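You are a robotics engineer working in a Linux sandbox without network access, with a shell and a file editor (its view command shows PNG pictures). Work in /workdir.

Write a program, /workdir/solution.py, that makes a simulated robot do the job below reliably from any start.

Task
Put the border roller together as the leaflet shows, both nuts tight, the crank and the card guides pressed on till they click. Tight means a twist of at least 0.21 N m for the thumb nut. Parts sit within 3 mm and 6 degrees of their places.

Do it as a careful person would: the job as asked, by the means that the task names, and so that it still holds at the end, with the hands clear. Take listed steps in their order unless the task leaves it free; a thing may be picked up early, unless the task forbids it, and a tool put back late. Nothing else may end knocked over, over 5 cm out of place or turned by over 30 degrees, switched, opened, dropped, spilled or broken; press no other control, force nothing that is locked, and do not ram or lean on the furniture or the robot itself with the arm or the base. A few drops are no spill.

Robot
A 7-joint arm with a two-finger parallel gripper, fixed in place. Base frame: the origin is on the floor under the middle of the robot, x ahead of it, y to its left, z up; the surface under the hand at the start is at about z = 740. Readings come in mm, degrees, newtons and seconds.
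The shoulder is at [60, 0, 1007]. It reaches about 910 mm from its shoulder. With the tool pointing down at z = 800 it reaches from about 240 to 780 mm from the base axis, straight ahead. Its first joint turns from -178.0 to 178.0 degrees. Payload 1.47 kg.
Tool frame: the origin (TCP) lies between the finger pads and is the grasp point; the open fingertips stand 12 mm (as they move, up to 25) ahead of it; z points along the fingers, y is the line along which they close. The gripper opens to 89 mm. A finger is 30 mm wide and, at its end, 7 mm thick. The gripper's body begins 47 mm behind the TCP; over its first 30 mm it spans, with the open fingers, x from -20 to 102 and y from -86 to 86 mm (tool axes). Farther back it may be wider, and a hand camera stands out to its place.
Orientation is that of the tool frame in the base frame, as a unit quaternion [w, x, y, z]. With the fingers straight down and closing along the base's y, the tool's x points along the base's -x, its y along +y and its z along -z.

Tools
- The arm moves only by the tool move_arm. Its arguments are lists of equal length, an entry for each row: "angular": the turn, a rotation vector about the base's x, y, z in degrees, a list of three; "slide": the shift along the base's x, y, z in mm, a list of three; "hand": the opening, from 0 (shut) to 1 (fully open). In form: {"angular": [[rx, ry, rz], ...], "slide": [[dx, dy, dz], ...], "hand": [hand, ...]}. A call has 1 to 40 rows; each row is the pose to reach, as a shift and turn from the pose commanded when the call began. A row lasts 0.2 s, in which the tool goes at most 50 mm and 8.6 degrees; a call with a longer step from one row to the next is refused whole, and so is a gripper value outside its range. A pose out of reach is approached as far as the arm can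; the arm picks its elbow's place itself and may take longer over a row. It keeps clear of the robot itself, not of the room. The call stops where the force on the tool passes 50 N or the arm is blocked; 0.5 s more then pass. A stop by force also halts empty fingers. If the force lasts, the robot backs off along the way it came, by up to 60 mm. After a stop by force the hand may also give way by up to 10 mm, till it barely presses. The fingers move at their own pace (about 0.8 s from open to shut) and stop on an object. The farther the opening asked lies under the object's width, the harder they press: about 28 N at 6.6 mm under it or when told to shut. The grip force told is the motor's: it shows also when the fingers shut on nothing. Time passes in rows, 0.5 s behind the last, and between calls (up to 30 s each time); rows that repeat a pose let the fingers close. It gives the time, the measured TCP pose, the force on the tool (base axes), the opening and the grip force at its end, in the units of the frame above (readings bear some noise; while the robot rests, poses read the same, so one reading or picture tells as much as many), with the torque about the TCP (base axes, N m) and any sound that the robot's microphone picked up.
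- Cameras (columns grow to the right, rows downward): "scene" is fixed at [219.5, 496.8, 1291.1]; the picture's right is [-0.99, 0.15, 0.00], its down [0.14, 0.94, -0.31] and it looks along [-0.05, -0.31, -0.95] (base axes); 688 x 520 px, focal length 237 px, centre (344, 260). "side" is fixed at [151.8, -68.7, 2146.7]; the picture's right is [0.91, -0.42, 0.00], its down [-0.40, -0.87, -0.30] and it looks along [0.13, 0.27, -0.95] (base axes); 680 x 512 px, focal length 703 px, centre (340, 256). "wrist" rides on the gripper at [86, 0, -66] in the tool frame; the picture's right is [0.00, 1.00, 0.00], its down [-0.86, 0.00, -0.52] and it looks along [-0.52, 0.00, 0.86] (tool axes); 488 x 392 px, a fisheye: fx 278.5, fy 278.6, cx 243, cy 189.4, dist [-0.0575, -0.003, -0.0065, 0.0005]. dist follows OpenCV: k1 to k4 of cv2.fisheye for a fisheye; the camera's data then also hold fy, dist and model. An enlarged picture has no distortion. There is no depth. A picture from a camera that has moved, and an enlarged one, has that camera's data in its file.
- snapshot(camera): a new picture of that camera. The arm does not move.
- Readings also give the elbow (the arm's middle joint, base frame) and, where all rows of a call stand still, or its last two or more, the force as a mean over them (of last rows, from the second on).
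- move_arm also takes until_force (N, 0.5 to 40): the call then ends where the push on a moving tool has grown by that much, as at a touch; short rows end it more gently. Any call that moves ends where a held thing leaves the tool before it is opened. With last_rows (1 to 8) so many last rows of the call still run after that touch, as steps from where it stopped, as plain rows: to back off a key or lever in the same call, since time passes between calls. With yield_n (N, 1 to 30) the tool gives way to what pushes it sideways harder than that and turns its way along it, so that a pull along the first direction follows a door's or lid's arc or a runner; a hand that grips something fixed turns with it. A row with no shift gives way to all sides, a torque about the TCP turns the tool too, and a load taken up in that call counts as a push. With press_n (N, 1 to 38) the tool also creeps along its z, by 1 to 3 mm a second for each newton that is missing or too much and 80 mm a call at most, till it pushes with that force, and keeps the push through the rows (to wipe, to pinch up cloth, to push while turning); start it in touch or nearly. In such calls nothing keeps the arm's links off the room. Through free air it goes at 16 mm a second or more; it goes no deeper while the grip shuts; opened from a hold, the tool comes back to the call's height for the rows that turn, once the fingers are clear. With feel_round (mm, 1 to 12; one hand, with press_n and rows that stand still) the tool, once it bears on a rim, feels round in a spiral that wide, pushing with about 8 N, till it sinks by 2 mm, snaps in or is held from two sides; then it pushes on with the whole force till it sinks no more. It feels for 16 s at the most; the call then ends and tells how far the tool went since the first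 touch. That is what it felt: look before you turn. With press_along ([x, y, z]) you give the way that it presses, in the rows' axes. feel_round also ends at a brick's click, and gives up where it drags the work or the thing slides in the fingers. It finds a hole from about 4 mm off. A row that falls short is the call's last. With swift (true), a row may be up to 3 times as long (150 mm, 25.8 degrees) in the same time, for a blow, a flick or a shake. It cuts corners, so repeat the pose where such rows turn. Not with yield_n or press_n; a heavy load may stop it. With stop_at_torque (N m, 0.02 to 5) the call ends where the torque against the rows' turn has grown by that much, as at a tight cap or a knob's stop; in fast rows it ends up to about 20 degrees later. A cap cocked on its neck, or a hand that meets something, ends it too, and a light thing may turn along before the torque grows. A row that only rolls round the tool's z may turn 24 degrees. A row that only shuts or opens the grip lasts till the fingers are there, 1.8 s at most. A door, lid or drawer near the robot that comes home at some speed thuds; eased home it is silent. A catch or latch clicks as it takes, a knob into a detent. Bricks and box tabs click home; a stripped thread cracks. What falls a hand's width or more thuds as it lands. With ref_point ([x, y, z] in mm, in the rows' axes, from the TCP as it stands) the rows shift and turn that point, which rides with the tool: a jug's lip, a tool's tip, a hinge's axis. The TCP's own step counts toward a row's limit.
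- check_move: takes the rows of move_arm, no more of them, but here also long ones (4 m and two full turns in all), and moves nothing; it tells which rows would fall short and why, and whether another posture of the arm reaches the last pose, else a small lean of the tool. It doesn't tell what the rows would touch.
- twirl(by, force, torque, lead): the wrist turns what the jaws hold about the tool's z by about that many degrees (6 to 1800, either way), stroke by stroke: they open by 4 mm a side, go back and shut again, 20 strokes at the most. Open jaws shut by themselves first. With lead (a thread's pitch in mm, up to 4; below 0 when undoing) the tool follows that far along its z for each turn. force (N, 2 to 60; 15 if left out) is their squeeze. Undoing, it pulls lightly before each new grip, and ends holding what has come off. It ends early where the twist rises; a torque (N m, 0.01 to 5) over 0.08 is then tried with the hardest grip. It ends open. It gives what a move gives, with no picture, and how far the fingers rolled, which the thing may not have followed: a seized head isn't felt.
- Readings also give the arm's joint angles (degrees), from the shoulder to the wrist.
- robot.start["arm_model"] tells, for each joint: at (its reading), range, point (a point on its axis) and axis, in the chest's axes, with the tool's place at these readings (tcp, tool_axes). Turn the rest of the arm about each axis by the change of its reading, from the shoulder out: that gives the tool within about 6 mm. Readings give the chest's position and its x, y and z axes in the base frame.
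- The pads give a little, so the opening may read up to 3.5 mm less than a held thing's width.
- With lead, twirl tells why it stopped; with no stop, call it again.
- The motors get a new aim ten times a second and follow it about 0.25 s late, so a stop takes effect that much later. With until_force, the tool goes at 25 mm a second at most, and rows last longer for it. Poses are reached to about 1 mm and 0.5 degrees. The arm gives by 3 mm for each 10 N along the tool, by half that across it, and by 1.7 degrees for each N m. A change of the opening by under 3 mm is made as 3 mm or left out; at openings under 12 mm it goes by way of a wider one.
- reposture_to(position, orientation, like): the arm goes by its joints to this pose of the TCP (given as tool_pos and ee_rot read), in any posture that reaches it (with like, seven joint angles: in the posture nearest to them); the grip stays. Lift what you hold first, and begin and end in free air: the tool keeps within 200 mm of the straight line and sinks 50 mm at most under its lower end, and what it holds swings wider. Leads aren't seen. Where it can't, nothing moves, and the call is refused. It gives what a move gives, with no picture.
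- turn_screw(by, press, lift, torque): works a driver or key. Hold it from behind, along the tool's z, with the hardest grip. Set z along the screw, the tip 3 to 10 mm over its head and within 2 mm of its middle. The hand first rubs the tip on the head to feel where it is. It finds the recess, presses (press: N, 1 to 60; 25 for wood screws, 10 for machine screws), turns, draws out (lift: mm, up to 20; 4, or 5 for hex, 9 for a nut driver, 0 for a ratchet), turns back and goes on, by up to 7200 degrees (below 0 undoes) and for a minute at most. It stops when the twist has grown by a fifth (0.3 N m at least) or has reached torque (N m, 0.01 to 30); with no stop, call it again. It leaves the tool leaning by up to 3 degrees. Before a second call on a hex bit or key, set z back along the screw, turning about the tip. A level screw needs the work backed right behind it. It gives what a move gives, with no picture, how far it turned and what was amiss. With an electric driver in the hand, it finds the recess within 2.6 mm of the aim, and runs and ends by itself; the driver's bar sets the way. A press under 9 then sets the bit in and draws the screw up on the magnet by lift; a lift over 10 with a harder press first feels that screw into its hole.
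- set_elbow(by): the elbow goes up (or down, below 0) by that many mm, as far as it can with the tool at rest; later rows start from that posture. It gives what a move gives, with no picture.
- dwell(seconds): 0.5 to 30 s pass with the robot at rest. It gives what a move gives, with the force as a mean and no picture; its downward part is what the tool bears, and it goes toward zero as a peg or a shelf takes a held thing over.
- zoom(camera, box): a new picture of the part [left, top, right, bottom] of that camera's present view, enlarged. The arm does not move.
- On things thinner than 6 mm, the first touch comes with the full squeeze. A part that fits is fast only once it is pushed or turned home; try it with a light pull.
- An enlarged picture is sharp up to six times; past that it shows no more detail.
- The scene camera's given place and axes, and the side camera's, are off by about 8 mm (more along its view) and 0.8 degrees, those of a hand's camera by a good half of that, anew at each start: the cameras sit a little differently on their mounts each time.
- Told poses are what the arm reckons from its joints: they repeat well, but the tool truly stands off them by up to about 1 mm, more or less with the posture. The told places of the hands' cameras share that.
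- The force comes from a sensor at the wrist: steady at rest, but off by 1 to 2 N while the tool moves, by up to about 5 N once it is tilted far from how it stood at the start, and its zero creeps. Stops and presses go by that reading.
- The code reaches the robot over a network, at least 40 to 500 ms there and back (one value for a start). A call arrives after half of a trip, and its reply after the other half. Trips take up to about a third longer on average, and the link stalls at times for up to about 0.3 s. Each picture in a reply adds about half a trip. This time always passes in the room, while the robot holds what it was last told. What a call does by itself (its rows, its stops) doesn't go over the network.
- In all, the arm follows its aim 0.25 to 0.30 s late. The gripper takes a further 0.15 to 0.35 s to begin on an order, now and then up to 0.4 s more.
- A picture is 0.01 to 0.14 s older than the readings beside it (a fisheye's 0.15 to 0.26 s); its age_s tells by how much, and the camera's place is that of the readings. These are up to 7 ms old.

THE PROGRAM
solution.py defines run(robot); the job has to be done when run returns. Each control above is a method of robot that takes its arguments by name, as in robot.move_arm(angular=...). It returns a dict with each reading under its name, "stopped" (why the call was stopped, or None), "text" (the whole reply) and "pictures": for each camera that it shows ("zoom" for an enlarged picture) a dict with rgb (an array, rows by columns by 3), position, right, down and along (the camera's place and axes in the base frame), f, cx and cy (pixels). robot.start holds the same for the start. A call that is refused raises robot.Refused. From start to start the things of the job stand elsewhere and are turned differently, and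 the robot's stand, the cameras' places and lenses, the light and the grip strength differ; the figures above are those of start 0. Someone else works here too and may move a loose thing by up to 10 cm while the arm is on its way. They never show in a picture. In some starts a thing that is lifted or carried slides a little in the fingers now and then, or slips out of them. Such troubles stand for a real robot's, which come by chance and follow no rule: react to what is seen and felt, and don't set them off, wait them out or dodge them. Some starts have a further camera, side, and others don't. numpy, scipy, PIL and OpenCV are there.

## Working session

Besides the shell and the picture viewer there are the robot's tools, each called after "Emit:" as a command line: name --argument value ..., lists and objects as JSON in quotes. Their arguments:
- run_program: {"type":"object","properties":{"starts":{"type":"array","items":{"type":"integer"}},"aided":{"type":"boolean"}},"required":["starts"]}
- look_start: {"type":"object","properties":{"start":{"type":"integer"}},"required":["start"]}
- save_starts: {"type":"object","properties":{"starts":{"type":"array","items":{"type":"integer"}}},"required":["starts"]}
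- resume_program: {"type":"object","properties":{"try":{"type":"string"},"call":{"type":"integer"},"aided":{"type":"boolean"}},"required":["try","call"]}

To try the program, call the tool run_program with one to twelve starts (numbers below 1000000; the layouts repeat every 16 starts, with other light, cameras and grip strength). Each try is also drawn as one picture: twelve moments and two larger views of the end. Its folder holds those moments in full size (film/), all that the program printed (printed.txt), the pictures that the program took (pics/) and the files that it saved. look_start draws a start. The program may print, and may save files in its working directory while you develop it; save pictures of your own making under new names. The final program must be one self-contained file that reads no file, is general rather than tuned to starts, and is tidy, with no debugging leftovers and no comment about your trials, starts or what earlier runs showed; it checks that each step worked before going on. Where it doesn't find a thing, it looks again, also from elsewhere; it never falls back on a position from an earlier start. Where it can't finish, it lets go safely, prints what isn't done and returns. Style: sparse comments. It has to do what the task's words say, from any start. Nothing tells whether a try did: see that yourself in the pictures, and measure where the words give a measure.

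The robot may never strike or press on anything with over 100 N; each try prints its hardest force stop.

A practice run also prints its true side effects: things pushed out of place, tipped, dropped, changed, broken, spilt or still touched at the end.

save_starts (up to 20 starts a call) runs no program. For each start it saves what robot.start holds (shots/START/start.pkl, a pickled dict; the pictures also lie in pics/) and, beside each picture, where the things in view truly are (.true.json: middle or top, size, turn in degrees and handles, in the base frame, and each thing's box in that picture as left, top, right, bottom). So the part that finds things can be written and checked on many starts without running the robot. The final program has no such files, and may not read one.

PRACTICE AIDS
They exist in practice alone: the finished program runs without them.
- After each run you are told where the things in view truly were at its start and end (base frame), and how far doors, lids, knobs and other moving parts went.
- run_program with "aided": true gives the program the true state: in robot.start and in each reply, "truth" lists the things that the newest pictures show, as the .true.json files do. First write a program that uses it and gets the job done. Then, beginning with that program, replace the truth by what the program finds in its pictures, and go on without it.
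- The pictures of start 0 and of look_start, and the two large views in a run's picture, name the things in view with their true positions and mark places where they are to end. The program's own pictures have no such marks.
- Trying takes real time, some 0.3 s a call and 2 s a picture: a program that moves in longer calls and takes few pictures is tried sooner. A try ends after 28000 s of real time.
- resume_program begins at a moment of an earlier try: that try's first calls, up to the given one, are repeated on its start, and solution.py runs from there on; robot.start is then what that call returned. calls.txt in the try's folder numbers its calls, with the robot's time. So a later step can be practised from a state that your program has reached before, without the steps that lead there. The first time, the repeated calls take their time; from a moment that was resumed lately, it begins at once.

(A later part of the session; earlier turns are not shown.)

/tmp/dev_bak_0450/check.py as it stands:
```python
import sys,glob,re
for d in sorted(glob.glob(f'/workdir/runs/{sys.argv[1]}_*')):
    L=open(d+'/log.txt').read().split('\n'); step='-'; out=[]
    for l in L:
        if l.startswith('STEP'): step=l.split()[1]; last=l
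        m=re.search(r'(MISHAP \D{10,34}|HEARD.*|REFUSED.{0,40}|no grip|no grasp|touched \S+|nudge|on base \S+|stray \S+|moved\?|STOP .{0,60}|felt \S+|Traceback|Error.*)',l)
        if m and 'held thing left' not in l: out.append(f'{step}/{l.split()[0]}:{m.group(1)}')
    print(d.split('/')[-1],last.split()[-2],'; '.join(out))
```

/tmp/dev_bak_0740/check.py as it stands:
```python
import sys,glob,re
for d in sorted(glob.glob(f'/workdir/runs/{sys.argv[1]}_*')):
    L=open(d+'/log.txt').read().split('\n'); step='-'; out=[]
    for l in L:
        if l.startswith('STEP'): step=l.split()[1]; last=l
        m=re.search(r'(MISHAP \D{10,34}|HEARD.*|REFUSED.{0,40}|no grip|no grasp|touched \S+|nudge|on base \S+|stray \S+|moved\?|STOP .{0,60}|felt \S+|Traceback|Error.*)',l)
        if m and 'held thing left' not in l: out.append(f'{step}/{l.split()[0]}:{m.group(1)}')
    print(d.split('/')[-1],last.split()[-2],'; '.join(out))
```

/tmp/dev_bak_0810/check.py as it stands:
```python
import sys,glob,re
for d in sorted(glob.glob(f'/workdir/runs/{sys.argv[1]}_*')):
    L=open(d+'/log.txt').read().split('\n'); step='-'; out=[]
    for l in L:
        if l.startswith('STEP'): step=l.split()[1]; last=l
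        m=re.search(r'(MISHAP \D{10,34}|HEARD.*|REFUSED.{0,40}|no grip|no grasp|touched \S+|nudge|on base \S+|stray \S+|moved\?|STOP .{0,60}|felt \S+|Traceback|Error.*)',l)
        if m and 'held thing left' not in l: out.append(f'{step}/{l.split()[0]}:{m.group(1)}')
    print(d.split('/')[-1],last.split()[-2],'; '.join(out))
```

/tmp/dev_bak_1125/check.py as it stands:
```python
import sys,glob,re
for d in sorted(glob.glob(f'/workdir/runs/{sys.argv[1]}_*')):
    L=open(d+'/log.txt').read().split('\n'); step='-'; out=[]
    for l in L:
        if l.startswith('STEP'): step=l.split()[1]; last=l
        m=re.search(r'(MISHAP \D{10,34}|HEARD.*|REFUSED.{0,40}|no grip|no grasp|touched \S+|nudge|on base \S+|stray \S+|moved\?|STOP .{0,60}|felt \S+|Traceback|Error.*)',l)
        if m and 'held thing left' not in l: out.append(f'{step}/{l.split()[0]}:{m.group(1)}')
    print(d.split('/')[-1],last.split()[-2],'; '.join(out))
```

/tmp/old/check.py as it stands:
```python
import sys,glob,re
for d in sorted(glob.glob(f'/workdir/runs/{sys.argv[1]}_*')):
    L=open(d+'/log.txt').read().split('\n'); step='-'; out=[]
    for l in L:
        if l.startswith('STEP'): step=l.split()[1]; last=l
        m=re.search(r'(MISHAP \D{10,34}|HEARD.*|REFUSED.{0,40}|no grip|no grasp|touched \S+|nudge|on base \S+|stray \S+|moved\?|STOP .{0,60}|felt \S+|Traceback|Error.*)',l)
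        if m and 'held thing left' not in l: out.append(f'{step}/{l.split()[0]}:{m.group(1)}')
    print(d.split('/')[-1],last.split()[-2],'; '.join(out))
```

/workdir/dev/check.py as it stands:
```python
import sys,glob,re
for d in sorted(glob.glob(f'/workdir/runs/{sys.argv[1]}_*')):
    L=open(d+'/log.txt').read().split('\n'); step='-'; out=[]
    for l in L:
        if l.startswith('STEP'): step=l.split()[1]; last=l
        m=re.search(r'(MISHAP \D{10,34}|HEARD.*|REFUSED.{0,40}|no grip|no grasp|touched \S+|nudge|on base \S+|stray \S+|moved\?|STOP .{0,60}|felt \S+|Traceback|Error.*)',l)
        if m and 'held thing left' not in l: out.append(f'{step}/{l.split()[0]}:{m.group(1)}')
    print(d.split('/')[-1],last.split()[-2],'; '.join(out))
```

Emit:
run_program --starts '[213,214,215,216,217,218,219,220,221,222,223,224]'

```text
start 213: the program ran to its end; ended at 1192 s after 542 calls; force stops 0; side effects: none; picture: runs/052_start213/film.png
truly, at the start (base frame, mm): roller base middle [472.0, 302.0, 798.0], turned -44.0 degrees; bearing block middle [530.0, 193.0, 759.0], turned 161.0 degrees; bearing block middle [205.0, 363.0, 759.0], turned -54.0 degrees; bearing block middle [388.0, 596.0, 759.0], turned 79.0 degrees; bearing block middle [195.0, 452.0, 759.0], turned -165.0 degrees; pressure pad middle [533.0, 104.0, 750.0], turned -168.0 degrees; pressure pad middle [747.0, 129.0, 750.0], turned 53.0 degrees; plain roller middle [620.0, 95.0, 766.0], turned 46.0 degrees; dotted roller middle [667.0, 132.0, 766.0], turned 46.0 degrees; feed table middle [393.0, 446.0, 766.0], turned -128.0 degrees; exit table middle [79.0, 458.0, 763.0], turned 59.0 degrees; top bridge middle [189.0, 550.0, 752.0], turned -42.0 degrees; card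 guide middle [305.0, 279.0, 753.0], turned 11.0 degrees; card guide middle [467.0, 484.0, 753.0], turned -132.0 degrees; thumb nut middle [551.0, 9.0, 755.0], turned -38.0 degrees; thumb nut middle [672.0, -61.0, 755.0], turned 147.0 degrees
truly, at the end (base frame, mm): roller base middle [472.0, 302.0, 798.0], turned -44.0 degrees; bearing block middle [512.0, 264.0, 777.0], turned 136.0 degrees; bearing block middle [433.0, 341.0, 804.0], turned -44.0 degrees; bearing block middle [512.0, 264.0, 804.0], turned -44.0 degrees; bearing block middle [433.0, 341.0, 777.0], turned -44.0 degrees; pressure pad middle [511.0, 264.0, 821.0], turned 136.0 degrees; plain roller middle [473.0, 303.0, 785.0], turned -134.0 degrees; dotted roller middle [478.0, 297.0, 811.0], turned 46.0 degrees; feed table middle [435.0, 264.0, 777.0], turned -44.0 degrees; exit table middle [510.0, 341.0, 777.0], turned 136.0 degrees; top bridge middle [472.0, 303.0, 831.0], turned -44.0 degrees; card guide middle [418.0, 281.0, 803.0], turned -176.0 degrees; card guide middle [452.0, 247.0, 803.0], turned 27.0 degrees; thumb nut middle [524.0, 276.0, 846.0], turned -39.0 degrees; thumb nut middle [421.0, 328.0, 846.0], turned -133.0 degrees; roller crank middle [553.0, 252.0, 811.0], turned 46.0 degrees
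DONE

start 214: the program ran to its end; ended at 1465 s after 665 calls; force stops 0; side effects: none; picture: runs/052_start214/film.png
truly, at the start (base frame, mm): roller base middle [408.0, -111.0, 798.0], turned -24.0 degrees; bearing block middle [348.0, 86.0, 759.0], turned -9.0 degrees; bearing block middle [435.0, 179.0, 759.0], turned 67.0 degrees; bearing block middle [274.0, 167.0, 759.0], turned -63.0 degrees; bearing block middle [347.0, 164.0, 759.0], turned -169.0 degrees; pressure pad middle [371.0, 21.0, 750.0], turned 95.0 degrees; pressure pad middle [425.0, -440.0, 750.0], turned -83.0 degrees; plain roller middle [392.0, -322.0, 766.0], turned 1.0 degrees; dotted roller middle [452.0, -330.0, 766.0], turned 1.0 degrees; feed table middle [436.0, 78.0, 766.0], turned -87.0 degrees; exit table middle [399.0, 283.0, 766.0], turned -21.0 degrees; top bridge middle [511.0, 169.0, 752.0], turned 84.0 degrees; card guide middle [582.0, -140.0, 753.0], turned 9.0 degrees; card guide middle [517.0, 38.0, 753.0], turned 17.0 degrees; thumb nut middle [307.0, -298.0, 755.0], turned -172.0 degrees; thumb nut middle [478.0, -465.0, 755.0], turned -90.0 degrees
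truly, at the end (base frame, mm): roller base middle [407.0, -111.0, 798.0], turned -24.0 degrees; bearing block middle [458.0, -134.0, 777.0], turned 155.0 degrees; bearing block middle [458.0, -133.0, 804.0], turned 156.0 degrees; bearing block middle [357.0, -87.0, 804.0], turned 156.0 degrees; bearing block middle [358.0, -88.0, 777.0], turned 156.0 degrees; pressure pad middle [457.0, -133.0, 821.0], turned -24.0 degrees; pressure pad middle [358.0, -88.0, 821.0], turned -24.0 degrees; plain roller middle [407.0, -111.0, 785.0], turned 65.0 degrees; dotted roller middle [415.0, -114.0, 811.0], turned -115.0 degrees; feed table middle [385.0, -160.0, 777.0], turned 156.0 degrees; exit table middle [430.0, -61.0, 777.0], turned 156.0 degrees; top bridge middle [407.0, -110.0, 831.0], turned -24.0 degrees; card guide middle [363.0, -150.0, 803.0], turned -34.0 degrees; card guide middle [407.0, -170.0, 803.0], turned -32.0 degrees; thumb nut middle [464.0, -118.0, 846.0], turned 90.0 degrees; thumb nut middle [350.0, -103.0, 846.0], turned 64.0 degrees
With the card guide: the place for laying the part down is taken.
With the top bridge: the part slipped out of the fingers.
DONE

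start 215: the program ran to its end; ended at 1177 s after 514 calls; force stops 0; side effects: none; picture: runs/052_start215/film.png
truly, at the start (base frame, mm): roller base middle [434.0, 183.0, 798.0], turned 9.0 degrees; bearing block middle [270.0, 246.0, 759.0], turned -45.0 degrees; bearing block middle [388.0, 397.0, 759.0], turned 23.0 degrees; bearing block middle [244.0, 378.0, 759.0], turned -138.0 degrees; bearing block middle [129.0, 365.0, 759.0], turned -125.0 degrees; pressure pad middle [517.0, 39.0, 750.0], turned 84.0 degrees; pressure pad middle [771.0, 55.0, 750.0], turned 156.0 degrees; plain roller middle [615.0, 26.0, 766.0], turned 45.0 degrees; dotted roller middle [663.0, 63.0, 766.0], turned 45.0 degrees; feed table middle [333.0, 325.0, 766.0], turned -45.0 degrees; exit table middle [145.0, 457.0, 763.0], turned 7.0 degrees; top bridge middle [290.0, 517.0, 752.0], turned 65.0 degrees; card guide middle [686.0, 225.0, 753.0], turned -148.0 degrees; card guide middle [540.0, 273.0, 753.0], turned -3.0 degrees; thumb nut middle [614.0, -164.0, 755.0], turned 103.0 degrees; thumb nut middle [672.0, -122.0, 755.0], turned 123.0 degrees
truly, at the end (base frame, mm): roller base middle [434.0, 183.0, 798.0], turned 9.0 degrees; bearing block middle [380.0, 174.0, 777.0], turned -171.0 degrees; bearing block middle [488.0, 192.0, 777.0], turned 9.0 degrees; bearing block middle [379.0, 174.0, 804.0], turned -171.0 degrees; bearing block middle [488.0, 192.0, 804.0], turned -171.0 degrees; pressure pad middle [380.0, 174.0, 821.0], turned -172.0 degrees; pressure pad middle [488.0, 192.0, 821.0], turned -171.0 degrees; plain roller middle [434.0, 183.0, 785.0], turned 99.0 degrees; dotted roller middle [441.0, 184.0, 811.0],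 turned 99.0 degrees; feed table middle [442.0, 129.0, 777.0], turned 9.0 degrees; exit table middle [425.0, 236.0, 777.0], turned -171.0 degrees; top bridge middle [434.0, 183.0, 831.0], turned 9.0 degrees; card guide middle [466.0, 133.0, 803.0], turned 28.0 degrees; card guide middle [419.0, 125.0, 803.0], turned 21.0 degrees; thumb nut middle [485.0, 208.0, 846.0], turned -78.0 degrees; thumb nut middle [382.0, 157.0, 846.0], turned -179.0 degrees
DONE

start 216: the program ran to its end; ended at 1555 s after 692 calls; force stops 0; side effects: none; picture: runs/052_start216/film.png
truly, at the start (base frame, mm): roller base middle [506.0, 274.0, 798.0], turned -43.0 degrees; bearing block middle [404.0, 160.0, 759.0], turned -43.0 degrees; bearing block middle [122.0, 393.0, 759.0], turned -61.0 degrees; bearing block middle [326.0, 564.0, 759.0], turned 72.0 degrees; bearing block middle [206.0, 305.0, 759.0], turned 44.0 degrees; pressure pad middle [555.0, 90.0, 750.0], turned 41.0 degrees; pressure pad middle [742.0, -25.0, 750.0], turned -167.0 degrees; plain roller middle [657.0, 70.0, 766.0], turned 47.0 degrees; dotted roller middle [705.0, 108.0, 766.0], turned 47.0 degrees; feed table middle [352.0, 228.0, 766.0], turned -32.0 degrees; exit table middle [227.0, 393.0, 766.0], turned 70.0 degrees; top bridge middle [397.0, 486.0, 752.0], turned -43.0 degrees; card guide middle [486.0, 145.0, 753.0], turned 110.0 degrees; card guide middle [399.0, 383.0, 753.0], turned 126.0 degrees; thumb nut middle [674.0, -93.0, 755.0], turned 72.0 degrees; thumb nut middle [823.0, 141.0, 755.0], turned 106.0 degrees
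truly, at the end (base frame, mm): roller base middle [506.0, 274.0, 798.0], turned -43.0 degrees; bearing block middle [547.0, 237.0, 777.0], turned -43.0 degrees; bearing block middle [547.0, 237.0, 804.0], turned -43.0 degrees; bearing block middle [466.0, 312.0, 777.0], turned 137.0 degrees; bearing block middle [466.0, 312.0, 804.0], turned 137.0 degrees; pressure pad middle [546.0, 236.0, 821.0], turned 137.0 degrees; pressure pad middle [466.0, 311.0, 821.0], turned 137.0 degrees; plain roller middle [507.0, 274.0, 785.0], turned 47.0 degrees; dotted roller middle [512.0, 269.0, 811.0], turned -133.0 degrees; feed table middle [470.0, 235.0, 777.0], turned 137.0 degrees; exit table middle [543.0, 313.0, 777.0], turned -43.0 degrees; top bridge middle [507.0, 274.0, 831.0], turned 137.0 degrees; card guide middle [487.0, 218.0, 803.0], turned 5.0 degrees; card guide middle [452.0, 251.0, 803.0], turned 28.0 degrees; thumb nut middle [558.0, 249.0, 846.0], turned -20.0 degrees; thumb nut middle [455.0, 299.0, 846.0], turned -111.0 degrees
DONE

start 217: the program ran to its end; ended at 1503 s after 638 calls; force stops 0; side effects: none; picture: runs/052_start217/film.png
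truly, at the start (base frame, mm): roller base middle [430.0, 327.0, 798.0], turned -46.0 degrees; bearing block middle [243.0, 286.0, 759.0], turned -98.0 degrees; bearing block middle [145.0, 448.0, 759.0], turned 111.0 degrees; bearing block middle [193.0, 612.0, 759.0], turned -89.0 degrees; bearing block middle [75.0, 431.0, 759.0], turned 70.0 degrees; pressure pad middle [402.0, 121.0, 750.0], turned -83.0 degrees; pressure pad middle [628.0, 8.0, 750.0], turned -152.0 degrees; plain roller middle [570.0, 115.0, 766.0], turned 44.0 degrees; dotted roller middle [619.0, 150.0, 766.0], turned 44.0 degrees; feed table middle [320.0, 222.0, 766.0], turned 137.0 degrees; exit table middle [128.0, 554.0, 763.0], turned 160.0 degrees; top bridge middle [255.0, 411.0, 752.0], turned -13.0 degrees; card guide middle [649.0, 318.0, 753.0], turned -49.0 degrees; card guide middle [640.0, 264.0, 753.0], turned 58.0 degrees; thumb nut middle [570.0, 37.0, 755.0], turned -2.0 degrees; thumb nut middle [743.0, 114.0, 755.0], turned 107.0 degrees
truly, at the end (base frame, mm): roller base middle [430.0, 327.0, 798.0], turned -46.0 degrees; bearing block middle [393.0, 367.0, 777.0], turned 134.0 degrees; bearing block middle [469.0, 287.0, 777.0], turned -46.0 degrees; bearing block middle [469.0, 287.0, 804.0], turned 134.0 degrees; bearing block middle [392.0, 367.0, 804.0], turned 134.0 degrees; pressure pad middle [393.0, 366.0, 821.0], turned 133.0 degrees; pressure pad middle [468.0, 287.0, 821.0], turned 133.0 degrees; plain roller middle [431.0, 327.0, 785.0], turned 44.0 degrees; dotted roller middle [436.0, 321.0, 811.0], turned -136.0 degrees; feed table middle [391.0, 290.0, 777.0], turned 134.0 degrees; exit table middle [469.0, 364.0, 777.0], turned -46.0 degrees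; top bridge middle [431.0, 327.0, 831.0], turned -46.0 degrees; card guide middle [375.0, 307.0, 803.0], turned 26.0 degrees; card guide middle [408.0, 272.0, 803.0], turned 41.0 degrees; thumb nut middle [481.0, 299.0, 846.0], turned 120.0 degrees; thumb nut middle [380.0, 355.0, 846.0], turned -52.0 degrees
With the thumb nut: the part slipped out of the fingers.
With the thumb nut: the part slipped out of the fingers.
DONE

start 218: the program ran to its end; ended at 1495 s after 695 calls; force stops 0; side effects: none; picture: runs/052_start218/film.png
truly, at the start (base frame, mm): roller base middle [451.0, 383.0, 798.0], turned -46.0 degrees; bearing block middle [407.0, 243.0, 759.0], turned -166.0 degrees; bearing block middle [164.0, 434.0, 759.0], turned -28.0 degrees; bearing block middle [220.0, 666.0, 759.0], turned -20.0 degrees; bearing block middle [115.0, 538.0, 759.0], turned 32.0 degrees; pressure pad middle [290.0, 349.0, 750.0], turned -151.0 degrees; pressure pad middle [655.0, 13.0, 747.0], turned -48.0 degrees; plain roller middle [593.0, 172.0, 766.0], turned 44.0 degrees; dotted roller middle [642.0, 208.0, 766.0], turned 44.0 degrees; feed table middle [343.0, 465.0, 766.0], turned 76.0 degrees; exit table middle [298.0, 545.0, 766.0], turned -125.0 degrees; top bridge middle [369.0, 697.0, 752.0], turned -63.0 degrees; card guide middle [543.0, 333.0, 753.0], turned 142.0 degrees; card guide middle [459.0, 525.0, 753.0], turned -61.0 degrees; thumb nut middle [579.0, 1.0, 755.0], turned -46.0 degrees; thumb nut middle [754.0, 222.0, 755.0], turned -50.0 degrees
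truly, at the end (base frame, mm): roller base middle [452.0, 383.0, 798.0], turned -46.0 degrees; bearing block middle [414.0, 422.0, 804.0], turned 134.0 degrees; bearing block middle [414.0, 422.0, 777.0], turned 134.0 degrees; bearing block middle [490.0, 344.0, 777.0], turned -46.0 degrees; bearing block middle [490.0, 344.0, 804.0], turned -46.0 degrees; pressure pad middle [413.0, 423.0, 821.0], turned -46.0 degrees; pressure pad middle [490.0, 344.0, 821.0], turned -46.0 degrees; plain roller middle [452.0, 384.0, 785.0], turned 44.0 degrees; dotted roller middle [457.0, 378.0, 811.0], turned -136.0 degrees; feed table middle [413.0, 345.0, 777.0], turned 134.0 degrees; exit table middle [490.0, 421.0, 777.0], turned 134.0 degrees; top bridge middle [452.0, 383.0, 831.0], turned 134.0 degrees; card guide middle [430.0, 328.0, 803.0], turned 39.0 degrees; card guide middle [396.0, 363.0, 803.0], turned -153.0 degrees; thumb nut middle [502.0, 355.0, 846.0], turned -25.0 degrees; thumb nut middle [401.0, 411.0, 846.0], turned -89.0 degrees
With the top bridge: the part slipped out of the fingers.
DONE

start 219: the program ran to its end; ended at 1293 s after 545 calls; force stops 0; side effects: none; picture: runs/052_start219/film.png
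truly, at the start (base frame, mm): roller base middle [437.0, 256.0, 798.0], turned 139.0 degrees; bearing block middle [423.0, 401.0, 759.0], turned 166.0 degrees; bearing block middle [162.0, 555.0, 759.0], turned 120.0 degrees; bearing block middle [123.0, 472.0, 759.0], turned -4.0 degrees; bearing block middle [292.0, 466.0, 759.0], turned 128.0 degrees; pressure pad middle [516.0, 185.0, 750.0], turned 153.0 degrees; pressure pad middle [761.0, 174.0, 750.0], turned 60.0 degrees; plain roller middle [585.0, 111.0, 766.0], turned 45.0 degrees; dotted roller middle [633.0, 147.0, 766.0], turned 45.0 degrees; feed table middle [336.0, 356.0, 766.0], turned 20.0 degrees; exit table middle [239.0, 502.0, 766.0], turned 72.0 degrees; top bridge middle [340.0, 537.0, 752.0], turned -45.0 degrees; card guide middle [330.0, 438.0, 753.0], turned 28.0 degrees; card guide middle [555.0, 311.0, 753.0], turned -132.0 degrees; thumb nut middle [653.0, 14.0, 755.0], turned 160.0 degrees; thumb nut middle [536.0, -26.0, 755.0], turned 132.0 degrees
truly, at the end (base frame, mm): roller base middle [437.0, 255.0, 798.0], turned 139.0 degrees; bearing block middle [396.0, 292.0, 777.0], turned -41.0 degrees; bearing block middle [396.0, 292.0, 804.0], turned -41.0 degrees; bearing block middle [479.0, 219.0, 804.0], turned -42.0 degrees; bearing block middle [479.0, 219.0, 777.0], turned 139.0 degrees; pressure pad middle [396.0, 291.0, 821.0], turned 139.0 degrees; pressure pad middle [479.0, 219.0, 821.0], turned -41.0 degrees; plain roller middle [438.0, 256.0, 785.0], turned 49.0 degrees; dotted roller middle [432.0, 261.0, 811.0], turned -131.0 degrees; feed table middle [473.0, 296.0, 777.0], turned 139.0 degrees; exit table middle [402.0, 214.0, 777.0], turned -41.0 degrees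; top bridge middle [437.0, 256.0, 831.0], turned -41.0 degrees; card guide middle [455.0, 312.0, 803.0], turned 28.0 degrees; card guide middle [491.0, 281.0, 803.0], turned 33.0 degrees; thumb nut middle [490.0, 232.0, 846.0], turned 2.0 degrees; thumb nut middle [385.0, 279.0, 846.0], turned 162.0 degrees
DONE

start 220: the program ran to its end; ended at 1370 s after 553 calls; force stops 0; side effects: none; picture: runs/052_start220/film.png
truly, at the start (base frame, mm): roller base middle [507.0, 203.0, 798.0], turned -143.0 degrees; bearing block middle [430.0, 82.0, 759.0], turned 59.0 degrees; bearing block middle [276.0, 405.0, 759.0], turned -151.0 degrees; bearing block middle [155.0, 313.0, 759.0], turned -38.0 degrees; bearing block middle [193.0, 432.0, 759.0], turned -141.0 degrees; pressure pad middle [231.0, 223.0, 750.0], turned -160.0 degrees; pressure pad middle [695.0, -109.0, 750.0], turned 179.0 degrees; plain roller middle [611.0, 16.0, 766.0], turned 43.0 degrees; dotted roller middle [661.0, 51.0, 766.0], turned 43.0 degrees; feed table middle [331.0, 317.0, 766.0], turned -126.0 degrees; exit table middle [236.0, 488.0, 766.0], turned 78.0 degrees; top bridge middle [406.0, 456.0, 752.0], turned -6.0 degrees; card guide middle [413.0, 157.0, 753.0], turned 71.0 degrees; card guide middle [339.0, 101.0, 753.0], turned 106.0 degrees; thumb nut middle [714.0, 63.0, 755.0], turned 43.0 degrees; thumb nut middle [771.0, -30.0, 755.0], turned -119.0 degrees
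truly, at the end (base frame, mm): roller base middle [507.0, 203.0, 798.0], turned -143.0 degrees; bearing block middle [551.0, 237.0, 804.0], turned -143.0 degrees; bearing block middle [463.0, 170.0, 777.0], turned -143.0 degrees; bearing block middle [551.0, 237.0, 777.0], turned -143.0 degrees; bearing block middle [463.0, 170.0, 804.0], turned -143.0 degrees; pressure pad middle [551.0, 236.0, 821.0], turned -142.0 degrees; pressure pad middle [464.0, 170.0, 821.0], turned -142.0 degrees; plain roller middle [506.0, 203.0, 785.0], turned -53.0 degrees; dotted roller middle [501.0, 199.0, 811.0], turned 127.0 degrees; feed table middle [474.0, 247.0, 777.0], turned -143.0 degrees; exit table middle [540.0, 161.0, 777.0], turned 37.0 degrees; top bridge middle [507.0, 203.0, 831.0], turned -143.0 degrees; card guide middle [455.0, 232.0, 803.0], turned 86.0 degrees; card guide middle [493.0, 261.0, 803.0], turned 46.0 degrees; thumb nut middle [540.0, 250.0, 846.0], turned 6.0 degrees; thumb nut middle [474.0, 156.0, 846.0], turned 0.0 degrees
With the bearing block: the part slipped out of the fingers.
DONE

start 221: the program ran to its end; ended at 1398 s after 596 calls; force stops 0; side effects: none; picture: runs/052_start221/film.png
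truly, at the start (base frame, mm): roller base middle [457.0, -112.0, 798.0], turned -90.0 degrees; bearing block middle [328.0, -219.0, 759.0], turned 123.0 degrees; bearing block middle [372.0, 62.0, 759.0], turned 42.0 degrees; bearing block middle [335.0, 274.0, 758.0], turned -47.0 degrees; bearing block middle [270.0, 165.0, 759.0], turned 14.0 degrees; pressure pad middle [583.0, -237.0, 750.0], turned 149.0 degrees; pressure pad middle [398.0, -488.0, 750.0], turned 160.0 degrees; plain roller middle [411.0, -361.0, 766.0], turned 0.0 degrees; dotted roller middle [471.0, -370.0, 766.0], turned 0.0 degrees; feed table middle [282.0, -32.0, 766.0], turned 98.0 degrees; exit table middle [447.0, 171.0, 766.0], turned 100.0 degrees; top bridge middle [629.0, 130.0, 752.0], turned 3.0 degrees; card guide middle [516.0, -292.0, 753.0], turned 135.0 degrees; card guide middle [524.0, 18.0, 753.0], turned -34.0 degrees; thumb nut middle [298.0, -444.0, 755.0], turned -137.0 degrees; thumb nut middle [503.0, -483.0, 755.0], turned -119.0 degrees
truly, at the end (base frame, mm): roller base middle [457.0, -112.0, 798.0], turned -90.0 degrees; bearing block middle [457.0, -57.0, 804.0], turned -90.0 degrees; bearing block middle [458.0, -57.0, 777.0], turned 90.0 degrees; bearing block middle [457.0, -167.0, 804.0], turned 90.0 degrees; bearing block middle [457.0, -167.0, 777.0], turned 90.0 degrees; pressure pad middle [457.0, -57.0, 821.0], turned 90.0 degrees; pressure pad middle [457.0, -167.0, 821.0], turned 90.0 degrees; plain roller middle [457.0, -113.0, 785.0], turned 0.0 degrees; dotted roller middle [457.0, -120.0, 811.0], turned 180.0 degrees; feed table middle [403.0, -111.0, 777.0], turned -90.0 degrees; exit table middle [511.0, -112.0, 777.0], turned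 -90.0 degrees; top bridge middle [457.0, -112.0, 831.0], turned 90.0 degrees; card guide middle [403.0, -135.0, 803.0], turned -42.0 degrees; card guide middle [403.0, -87.0, 803.0], turned -19.0 degrees; thumb nut middle [474.0, -167.0, 846.0], turned -2.0 degrees; thumb nut middle [440.0, -57.0, 846.0], turned -40.0 degrees
DONE

start 222: the program ran to its end; ended at 1323 s after 617 calls; force stops 0; side effects: none; picture: runs/052_start222/film.png
truly, at the start (base frame, mm): roller base middle [264.0, 445.0, 798.0], turned -48.0 degrees; bearing block middle [274.0, 596.0, 759.0], turned -53.0 degrees; bearing block middle [-6.0, 487.0, 759.0], turned 90.0 degrees; bearing block middle [25.0, 572.0, 759.0], turned 46.0 degrees; bearing block middle [-31.0, 550.0, 759.0], turned 74.0 degrees; pressure pad middle [314.0, 235.0, 750.0], turned -170.0 degrees; pressure pad middle [617.0, 347.0, 750.0], turned 168.0 degrees; plain roller middle [399.0, 230.0, 766.0], turned 42.0 degrees; dotted roller middle [449.0, 264.0, 766.0], turned 42.0 degrees; feed table middle [168.0, 535.0, 766.0], turned -30.0 degrees; exit table middle [-91.0, 632.0, 763.0], turned 101.0 degrees; top bridge middle [95.0, 696.0, 752.0], turned -36.0 degrees; card guide middle [410.0, 528.0, 753.0], turned -46.0 degrees; card guide middle [153.0, 309.0, 753.0], turned 62.0 degrees; thumb nut middle [346.0, 90.0, 755.0], turned -48.0 degrees; thumb nut middle [472.0, 110.0, 755.0], turned 176.0 degrees
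truly, at the end (base frame, mm): roller base middle [264.0, 446.0, 798.0], turned -48.0 degrees; bearing block middle [301.0, 405.0, 777.0], turned -48.0 degrees; bearing block middle [301.0, 405.0, 804.0], turned 132.0 degrees; bearing block middle [227.0, 487.0, 777.0], turned 132.0 degrees; bearing block middle [227.0, 487.0, 804.0], turned 132.0 degrees; pressure pad middle [228.0, 486.0, 821.0], turned 133.0 degrees; pressure pad middle [302.0, 405.0, 821.0], turned 132.0 degrees; plain roller middle [264.0, 446.0, 785.0], turned 42.0 degrees; dotted roller middle [270.0, 440.0, 811.0], turned 42.0 degrees; feed table middle [224.0, 409.0, 777.0], turned -47.0 degrees; exit table middle [304.0, 482.0, 777.0], turned -48.0 degrees; top bridge middle [265.0, 446.0, 831.0], turned -48.0 degrees; card guide middle [208.0, 427.0, 803.0], turned 99.0 degrees; card guide middle [241.0, 392.0, 803.0], turned 61.0 degrees; thumb nut middle [314.0, 416.0, 846.0], turned -3.0 degrees; thumb nut middle [215.0, 475.0, 846.0], turned 176.0 degrees
DONE

start 223: the program ran to its end; ended at 1599 s after 769 calls; force stops 0; side effects: none; picture: runs/052_start223/film.png
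truly, at the start (base frame, mm): roller base middle [513.0, 298.0, 798.0], turned -80.0 degrees; bearing block middle [593.0, 540.0, 759.0], turned -116.0 degrees; bearing block middle [307.0, 516.0, 759.0], turned 31.0 degrees; bearing block middle [187.0, 550.0, 758.0], turned 161.0 degrees; bearing block middle [366.0, 635.0, 759.0], turned -59.0 degrees; pressure pad middle [703.0, 329.0, 750.0], turned -60.0 degrees; pressure pad middle [656.0, -11.0, 750.0], turned -176.0 degrees; plain roller middle [689.0, 144.0, 766.0], turned 42.0 degrees; dotted roller middle [739.0, 179.0, 766.0], turned 42.0 degrees; feed table middle [436.0, 477.0, 766.0], turned 102.0 degrees; exit table middle [236.0, 689.0, 760.0], turned -144.0 degrees; top bridge middle [462.0, 580.0, 752.0], turned -48.0 degrees; card guide middle [654.0, 340.0, 753.0], turned 172.0 degrees; card guide middle [396.0, 385.0, 753.0], turned 17.0 degrees; thumb nut middle [814.0, 84.0, 755.0], turned 78.0 degrees; thumb nut middle [749.0, 42.0, 755.0], turned 54.0 degrees
truly, at the end (base frame, mm): roller base middle [514.0, 298.0, 798.0], turned -80.0 degrees; bearing block middle [524.0, 244.0, 777.0], turned -80.0 degrees; bearing block middle [504.0, 352.0, 804.0], turned -80.0 degrees; bearing block middle [523.0, 243.0, 804.0], turned 100.0 degrees; bearing block middle [504.0, 353.0, 777.0], turned 100.0 degrees; pressure pad middle [504.0, 352.0, 821.0], turned 100.0 degrees; pressure pad middle [524.0, 244.0, 821.0], turned 101.0 degrees; plain roller middle [514.0, 298.0, 785.0], turned 10.0 degrees; dotted roller middle [515.0, 290.0, 811.0], turned -170.0 degrees; feed table middle [461.0, 288.0, 777.0], turned -80.0 degrees; exit table middle [567.0, 308.0, 777.0], turned -79.0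 degrees; top bridge middle [514.0, 298.0, 831.0], turned 100.0 degrees; card guide middle [465.0, 265.0, 803.0], turned 29.0 degrees; card guide middle [457.0, 312.0, 803.0], turned -8.0 degrees; thumb nut middle [487.0, 349.0, 846.0], turned -86.0 degrees; thumb nut middle [540.0, 247.0, 846.0], turned 42.0 degrees
With the bearing block: the part slipped out of the fingers.
With the bearing block: the part slipped out of the fingers.
DONE

start 224: the program ran to its end; ended at 1249 s after 551 calls; force stops 0; side effects: none; picture: runs/052_start224/film.png
truly, at the start (base frame, mm): roller base middle [359.0, 303.0, 798.0], turned 52.0 degrees; bearing block middle [354.0, 506.0, 759.0], turned -23.0 degrees; bearing block middle [87.0, 451.0, 759.0], turned 80.0 degrees; bearing block middle [59.0, 399.0, 759.0], turned -124.0 degrees; bearing block middle [27.0, 495.0, 759.0], turned -95.0 degrees; pressure pad middle [178.0, 303.0, 750.0], turned 30.0 degrees; pressure pad middle [563.0, -13.0, 750.0], turned -49.0 degrees; plain roller middle [497.0, 129.0, 766.0], turned 45.0 degrees; dotted roller middle [546.0, 166.0, 766.0], turned 45.0 degrees; feed table middle [255.0, 418.0, 766.0], turned 140.0 degrees; exit table middle [112.0, 562.0, 766.0], turned 89.0 degrees; top bridge middle [243.0, 648.0, 752.0], turned 54.0 degrees; card guide middle [154.0, 358.0, 753.0], turned 138.0 degrees; card guide middle [486.0, 332.0, 753.0], turned -136.0 degrees; thumb nut middle [463.0, -35.0, 755.0], turned 153.0 degrees; thumb nut middle [480.0, 32.0, 755.0], turned 71.0 degrees
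truly, at the end (base frame, mm): roller base middle [359.0, 304.0, 798.0], turned 52.0 degrees; bearing block middle [393.0, 347.0, 777.0], turned 51.0 degrees; bearing block middle [394.0, 347.0, 804.0], turned 52.0 degrees; bearing block middle [325.0, 261.0, 777.0], turned -128.0 degrees; bearing block middle [324.0, 261.0, 804.0], turned -129.0 degrees; pressure pad middle [325.0, 261.0, 821.0], turned 52.0 degrees; pressure pad middle [394.0, 347.0, 821.0], turned -128.0 degrees; plain roller middle [359.0, 304.0, 785.0], turned -39.0 degrees; dotted roller middle [364.0, 310.0, 811.0], turned 142.0 degrees; feed table middle [401.0, 270.0, 777.0], turned 52.0 degrees; exit table middle [317.0, 338.0, 777.0], turned 52.0 degrees; top bridge middle [360.0, 304.0, 831.0], turned 52.0 degrees; card guide middle [416.0, 289.0, 803.0], turned 63.0 degrees; card guide middle [386.0, 251.0, 803.0], turned 44.0 degrees; thumb nut middle [338.0, 250.0, 846.0], turned -169.0 degrees; thumb nut middle [380.0, 358.0, 846.0], turned -42.0 degrees
DONE
```

```bash
cd /workdir/dev; python3 check.py 052 2>&1 | tail -60
```

```text
052_start213 517 
052_start214 641 1/89:moved?; 5/237:MISHAP the place for laying the part down; 8/434:felt 0.07; 11/512:felt -0.7; 12/530:HEARD thud; 12/530:MISHAP the part slipped out of the finger
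052_start215 486 7/288:felt 1.13; 10/368:felt -0.45
052_start216 643 3/160:felt 0.85; 10/415:felt -1.02; 14/563:on base 0.73; 15/689:felt 0.71
052_start217 614 3/165:felt 0.81; 14/531:HEARD thud; 14/531:MISHAP the part slipped out of the finger; 14/559:moved?; 14/579:HEARD thud; 14/579:MISHAP the part slipped out of the finger
052_start218 670 4/188:felt 1.67; 12/535:MISHAP the part slipped out of the finger
052_start219 517 10/398:felt -0.4; 11/426:felt -1.07
052_start220 528 1/90:MISHAP the part slipped out of the finger; 10/419:felt -0.57
052_start221 569 3/161:felt 0.57; 7/293:moved?; 8/331:moved?
052_start222 592 4/180:felt 0.38; 5/193:nudge; 5/207:nudge; 6/333:REFUSED reposture_to it found no way there; not
052_start223 711 0/65:MISHAP the part slipped out of the finger; 1/150:felt 5.72; 8/427:MISHAP the part slipped out of the finger; 11/574:no grip; 11/604:felt 1.05
052_start224 528 3/146:felt 0.23; 4/171:felt 0.57; 7/301:moved?; 7/330:felt -0.31; 11/434:felt -0.74; 14/520:felt -1.7
```

```bash
cd /workdir/dev; cp /workdir/solution.py /tmp/dev_052.py; cat fin.py; python3 fin.py; wc /workdir/solution.py; ls /workdir
```

```text
"""Builds the final solution.py from p1..p8 without the log/note lines, and lints it."""
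import ast, glob, re, sys, builtins
parts = [open(f).read().strip('\n') for f in sorted(glob.glob('/workdir/dev/p[1-8]_*.py'))]
src = '\n\n\n'.join(parts) + '\n'
src = ''.join(l for l in src.splitlines(True) if not re.match(r'\s*(log|note)\(', l))
out = sys.argv[1] if len(sys.argv) > 1 else '/workdir/solution.py'
open(out, 'w').write(src)
tree = ast.parse(src)
loads = {n.id for n in ast.walk(tree) if isinstance(n, ast.Name) and isinstance(n.ctx, ast.Load)}
attrs = {n.attr for n in ast.walk(tree) if isinstance(n, ast.Attribute) and isinstance(n.ctx, ast.Load)}
stored = {n.attr for n in ast.walk(tree) if isinstance(n, ast.Attribute) and isinstance(n.ctx, ast.Store)}
print('attrs never read', stored - attrs)
known = set(dir(builtins))
for n in ast.walk(tree):
    if isinstance(n, (ast.FunctionDef, ast.ClassDef)):
        known.add(n.name)
        if n.name not in loads | attrs and not n.name.startswith('__'): print('unused def', n.name)
    if isinstance(n, (ast.Import, ast.ImportFrom)):
        for a in n.names:
            known.add(a.asname or a.name)
            if (a.asname or a.name) not in loads: print('unused import', a.name)
    if isinstance(n, ast.Name) and isinstance(n.ctx, ast.Store): known.add(n.id)
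    if isinstance(n, ast.arg): known.add(n.arg)
    if isinstance(n, ast.ExceptHandler) and n.name: known.add(n.name)
    if isinstance(n, ast.FunctionDef):
        l = {m.id for m in ast.walk(n) if isinstance(m, ast.Name) and isinstance(m.ctx, ast.Load)}
        s = {m.id for m in ast.walk(n) if isinstance(m, ast.Name) and isinstance(m.ctx, ast.Store)} | {a.arg for a in n.args.args}
        if s - l - {'_', 'self'}: print('unused in', n.name, s - l - {'_', 'self'})
print('undefined', loads - known)
for n in tree.body:
    if isinstance(n, ast.Assign):
        for m in ast.walk(n):
            if isinstance(m, ast.Name) and isinstance(m.ctx, ast.Store) and m.id not in loads: print('unused global', m.id)
print(len(src.splitlines()), 'lines; longest', max(map(len, src.splitlines())))
attrs never read set()
unused def run
undefined set()
unused global _
2344 lines; longest 120
  2344  15106 119686 /workdir/solution.py
dev
final_035.py
final_041.py
log.txt
pics
runs
shots
solution.py
start0
```

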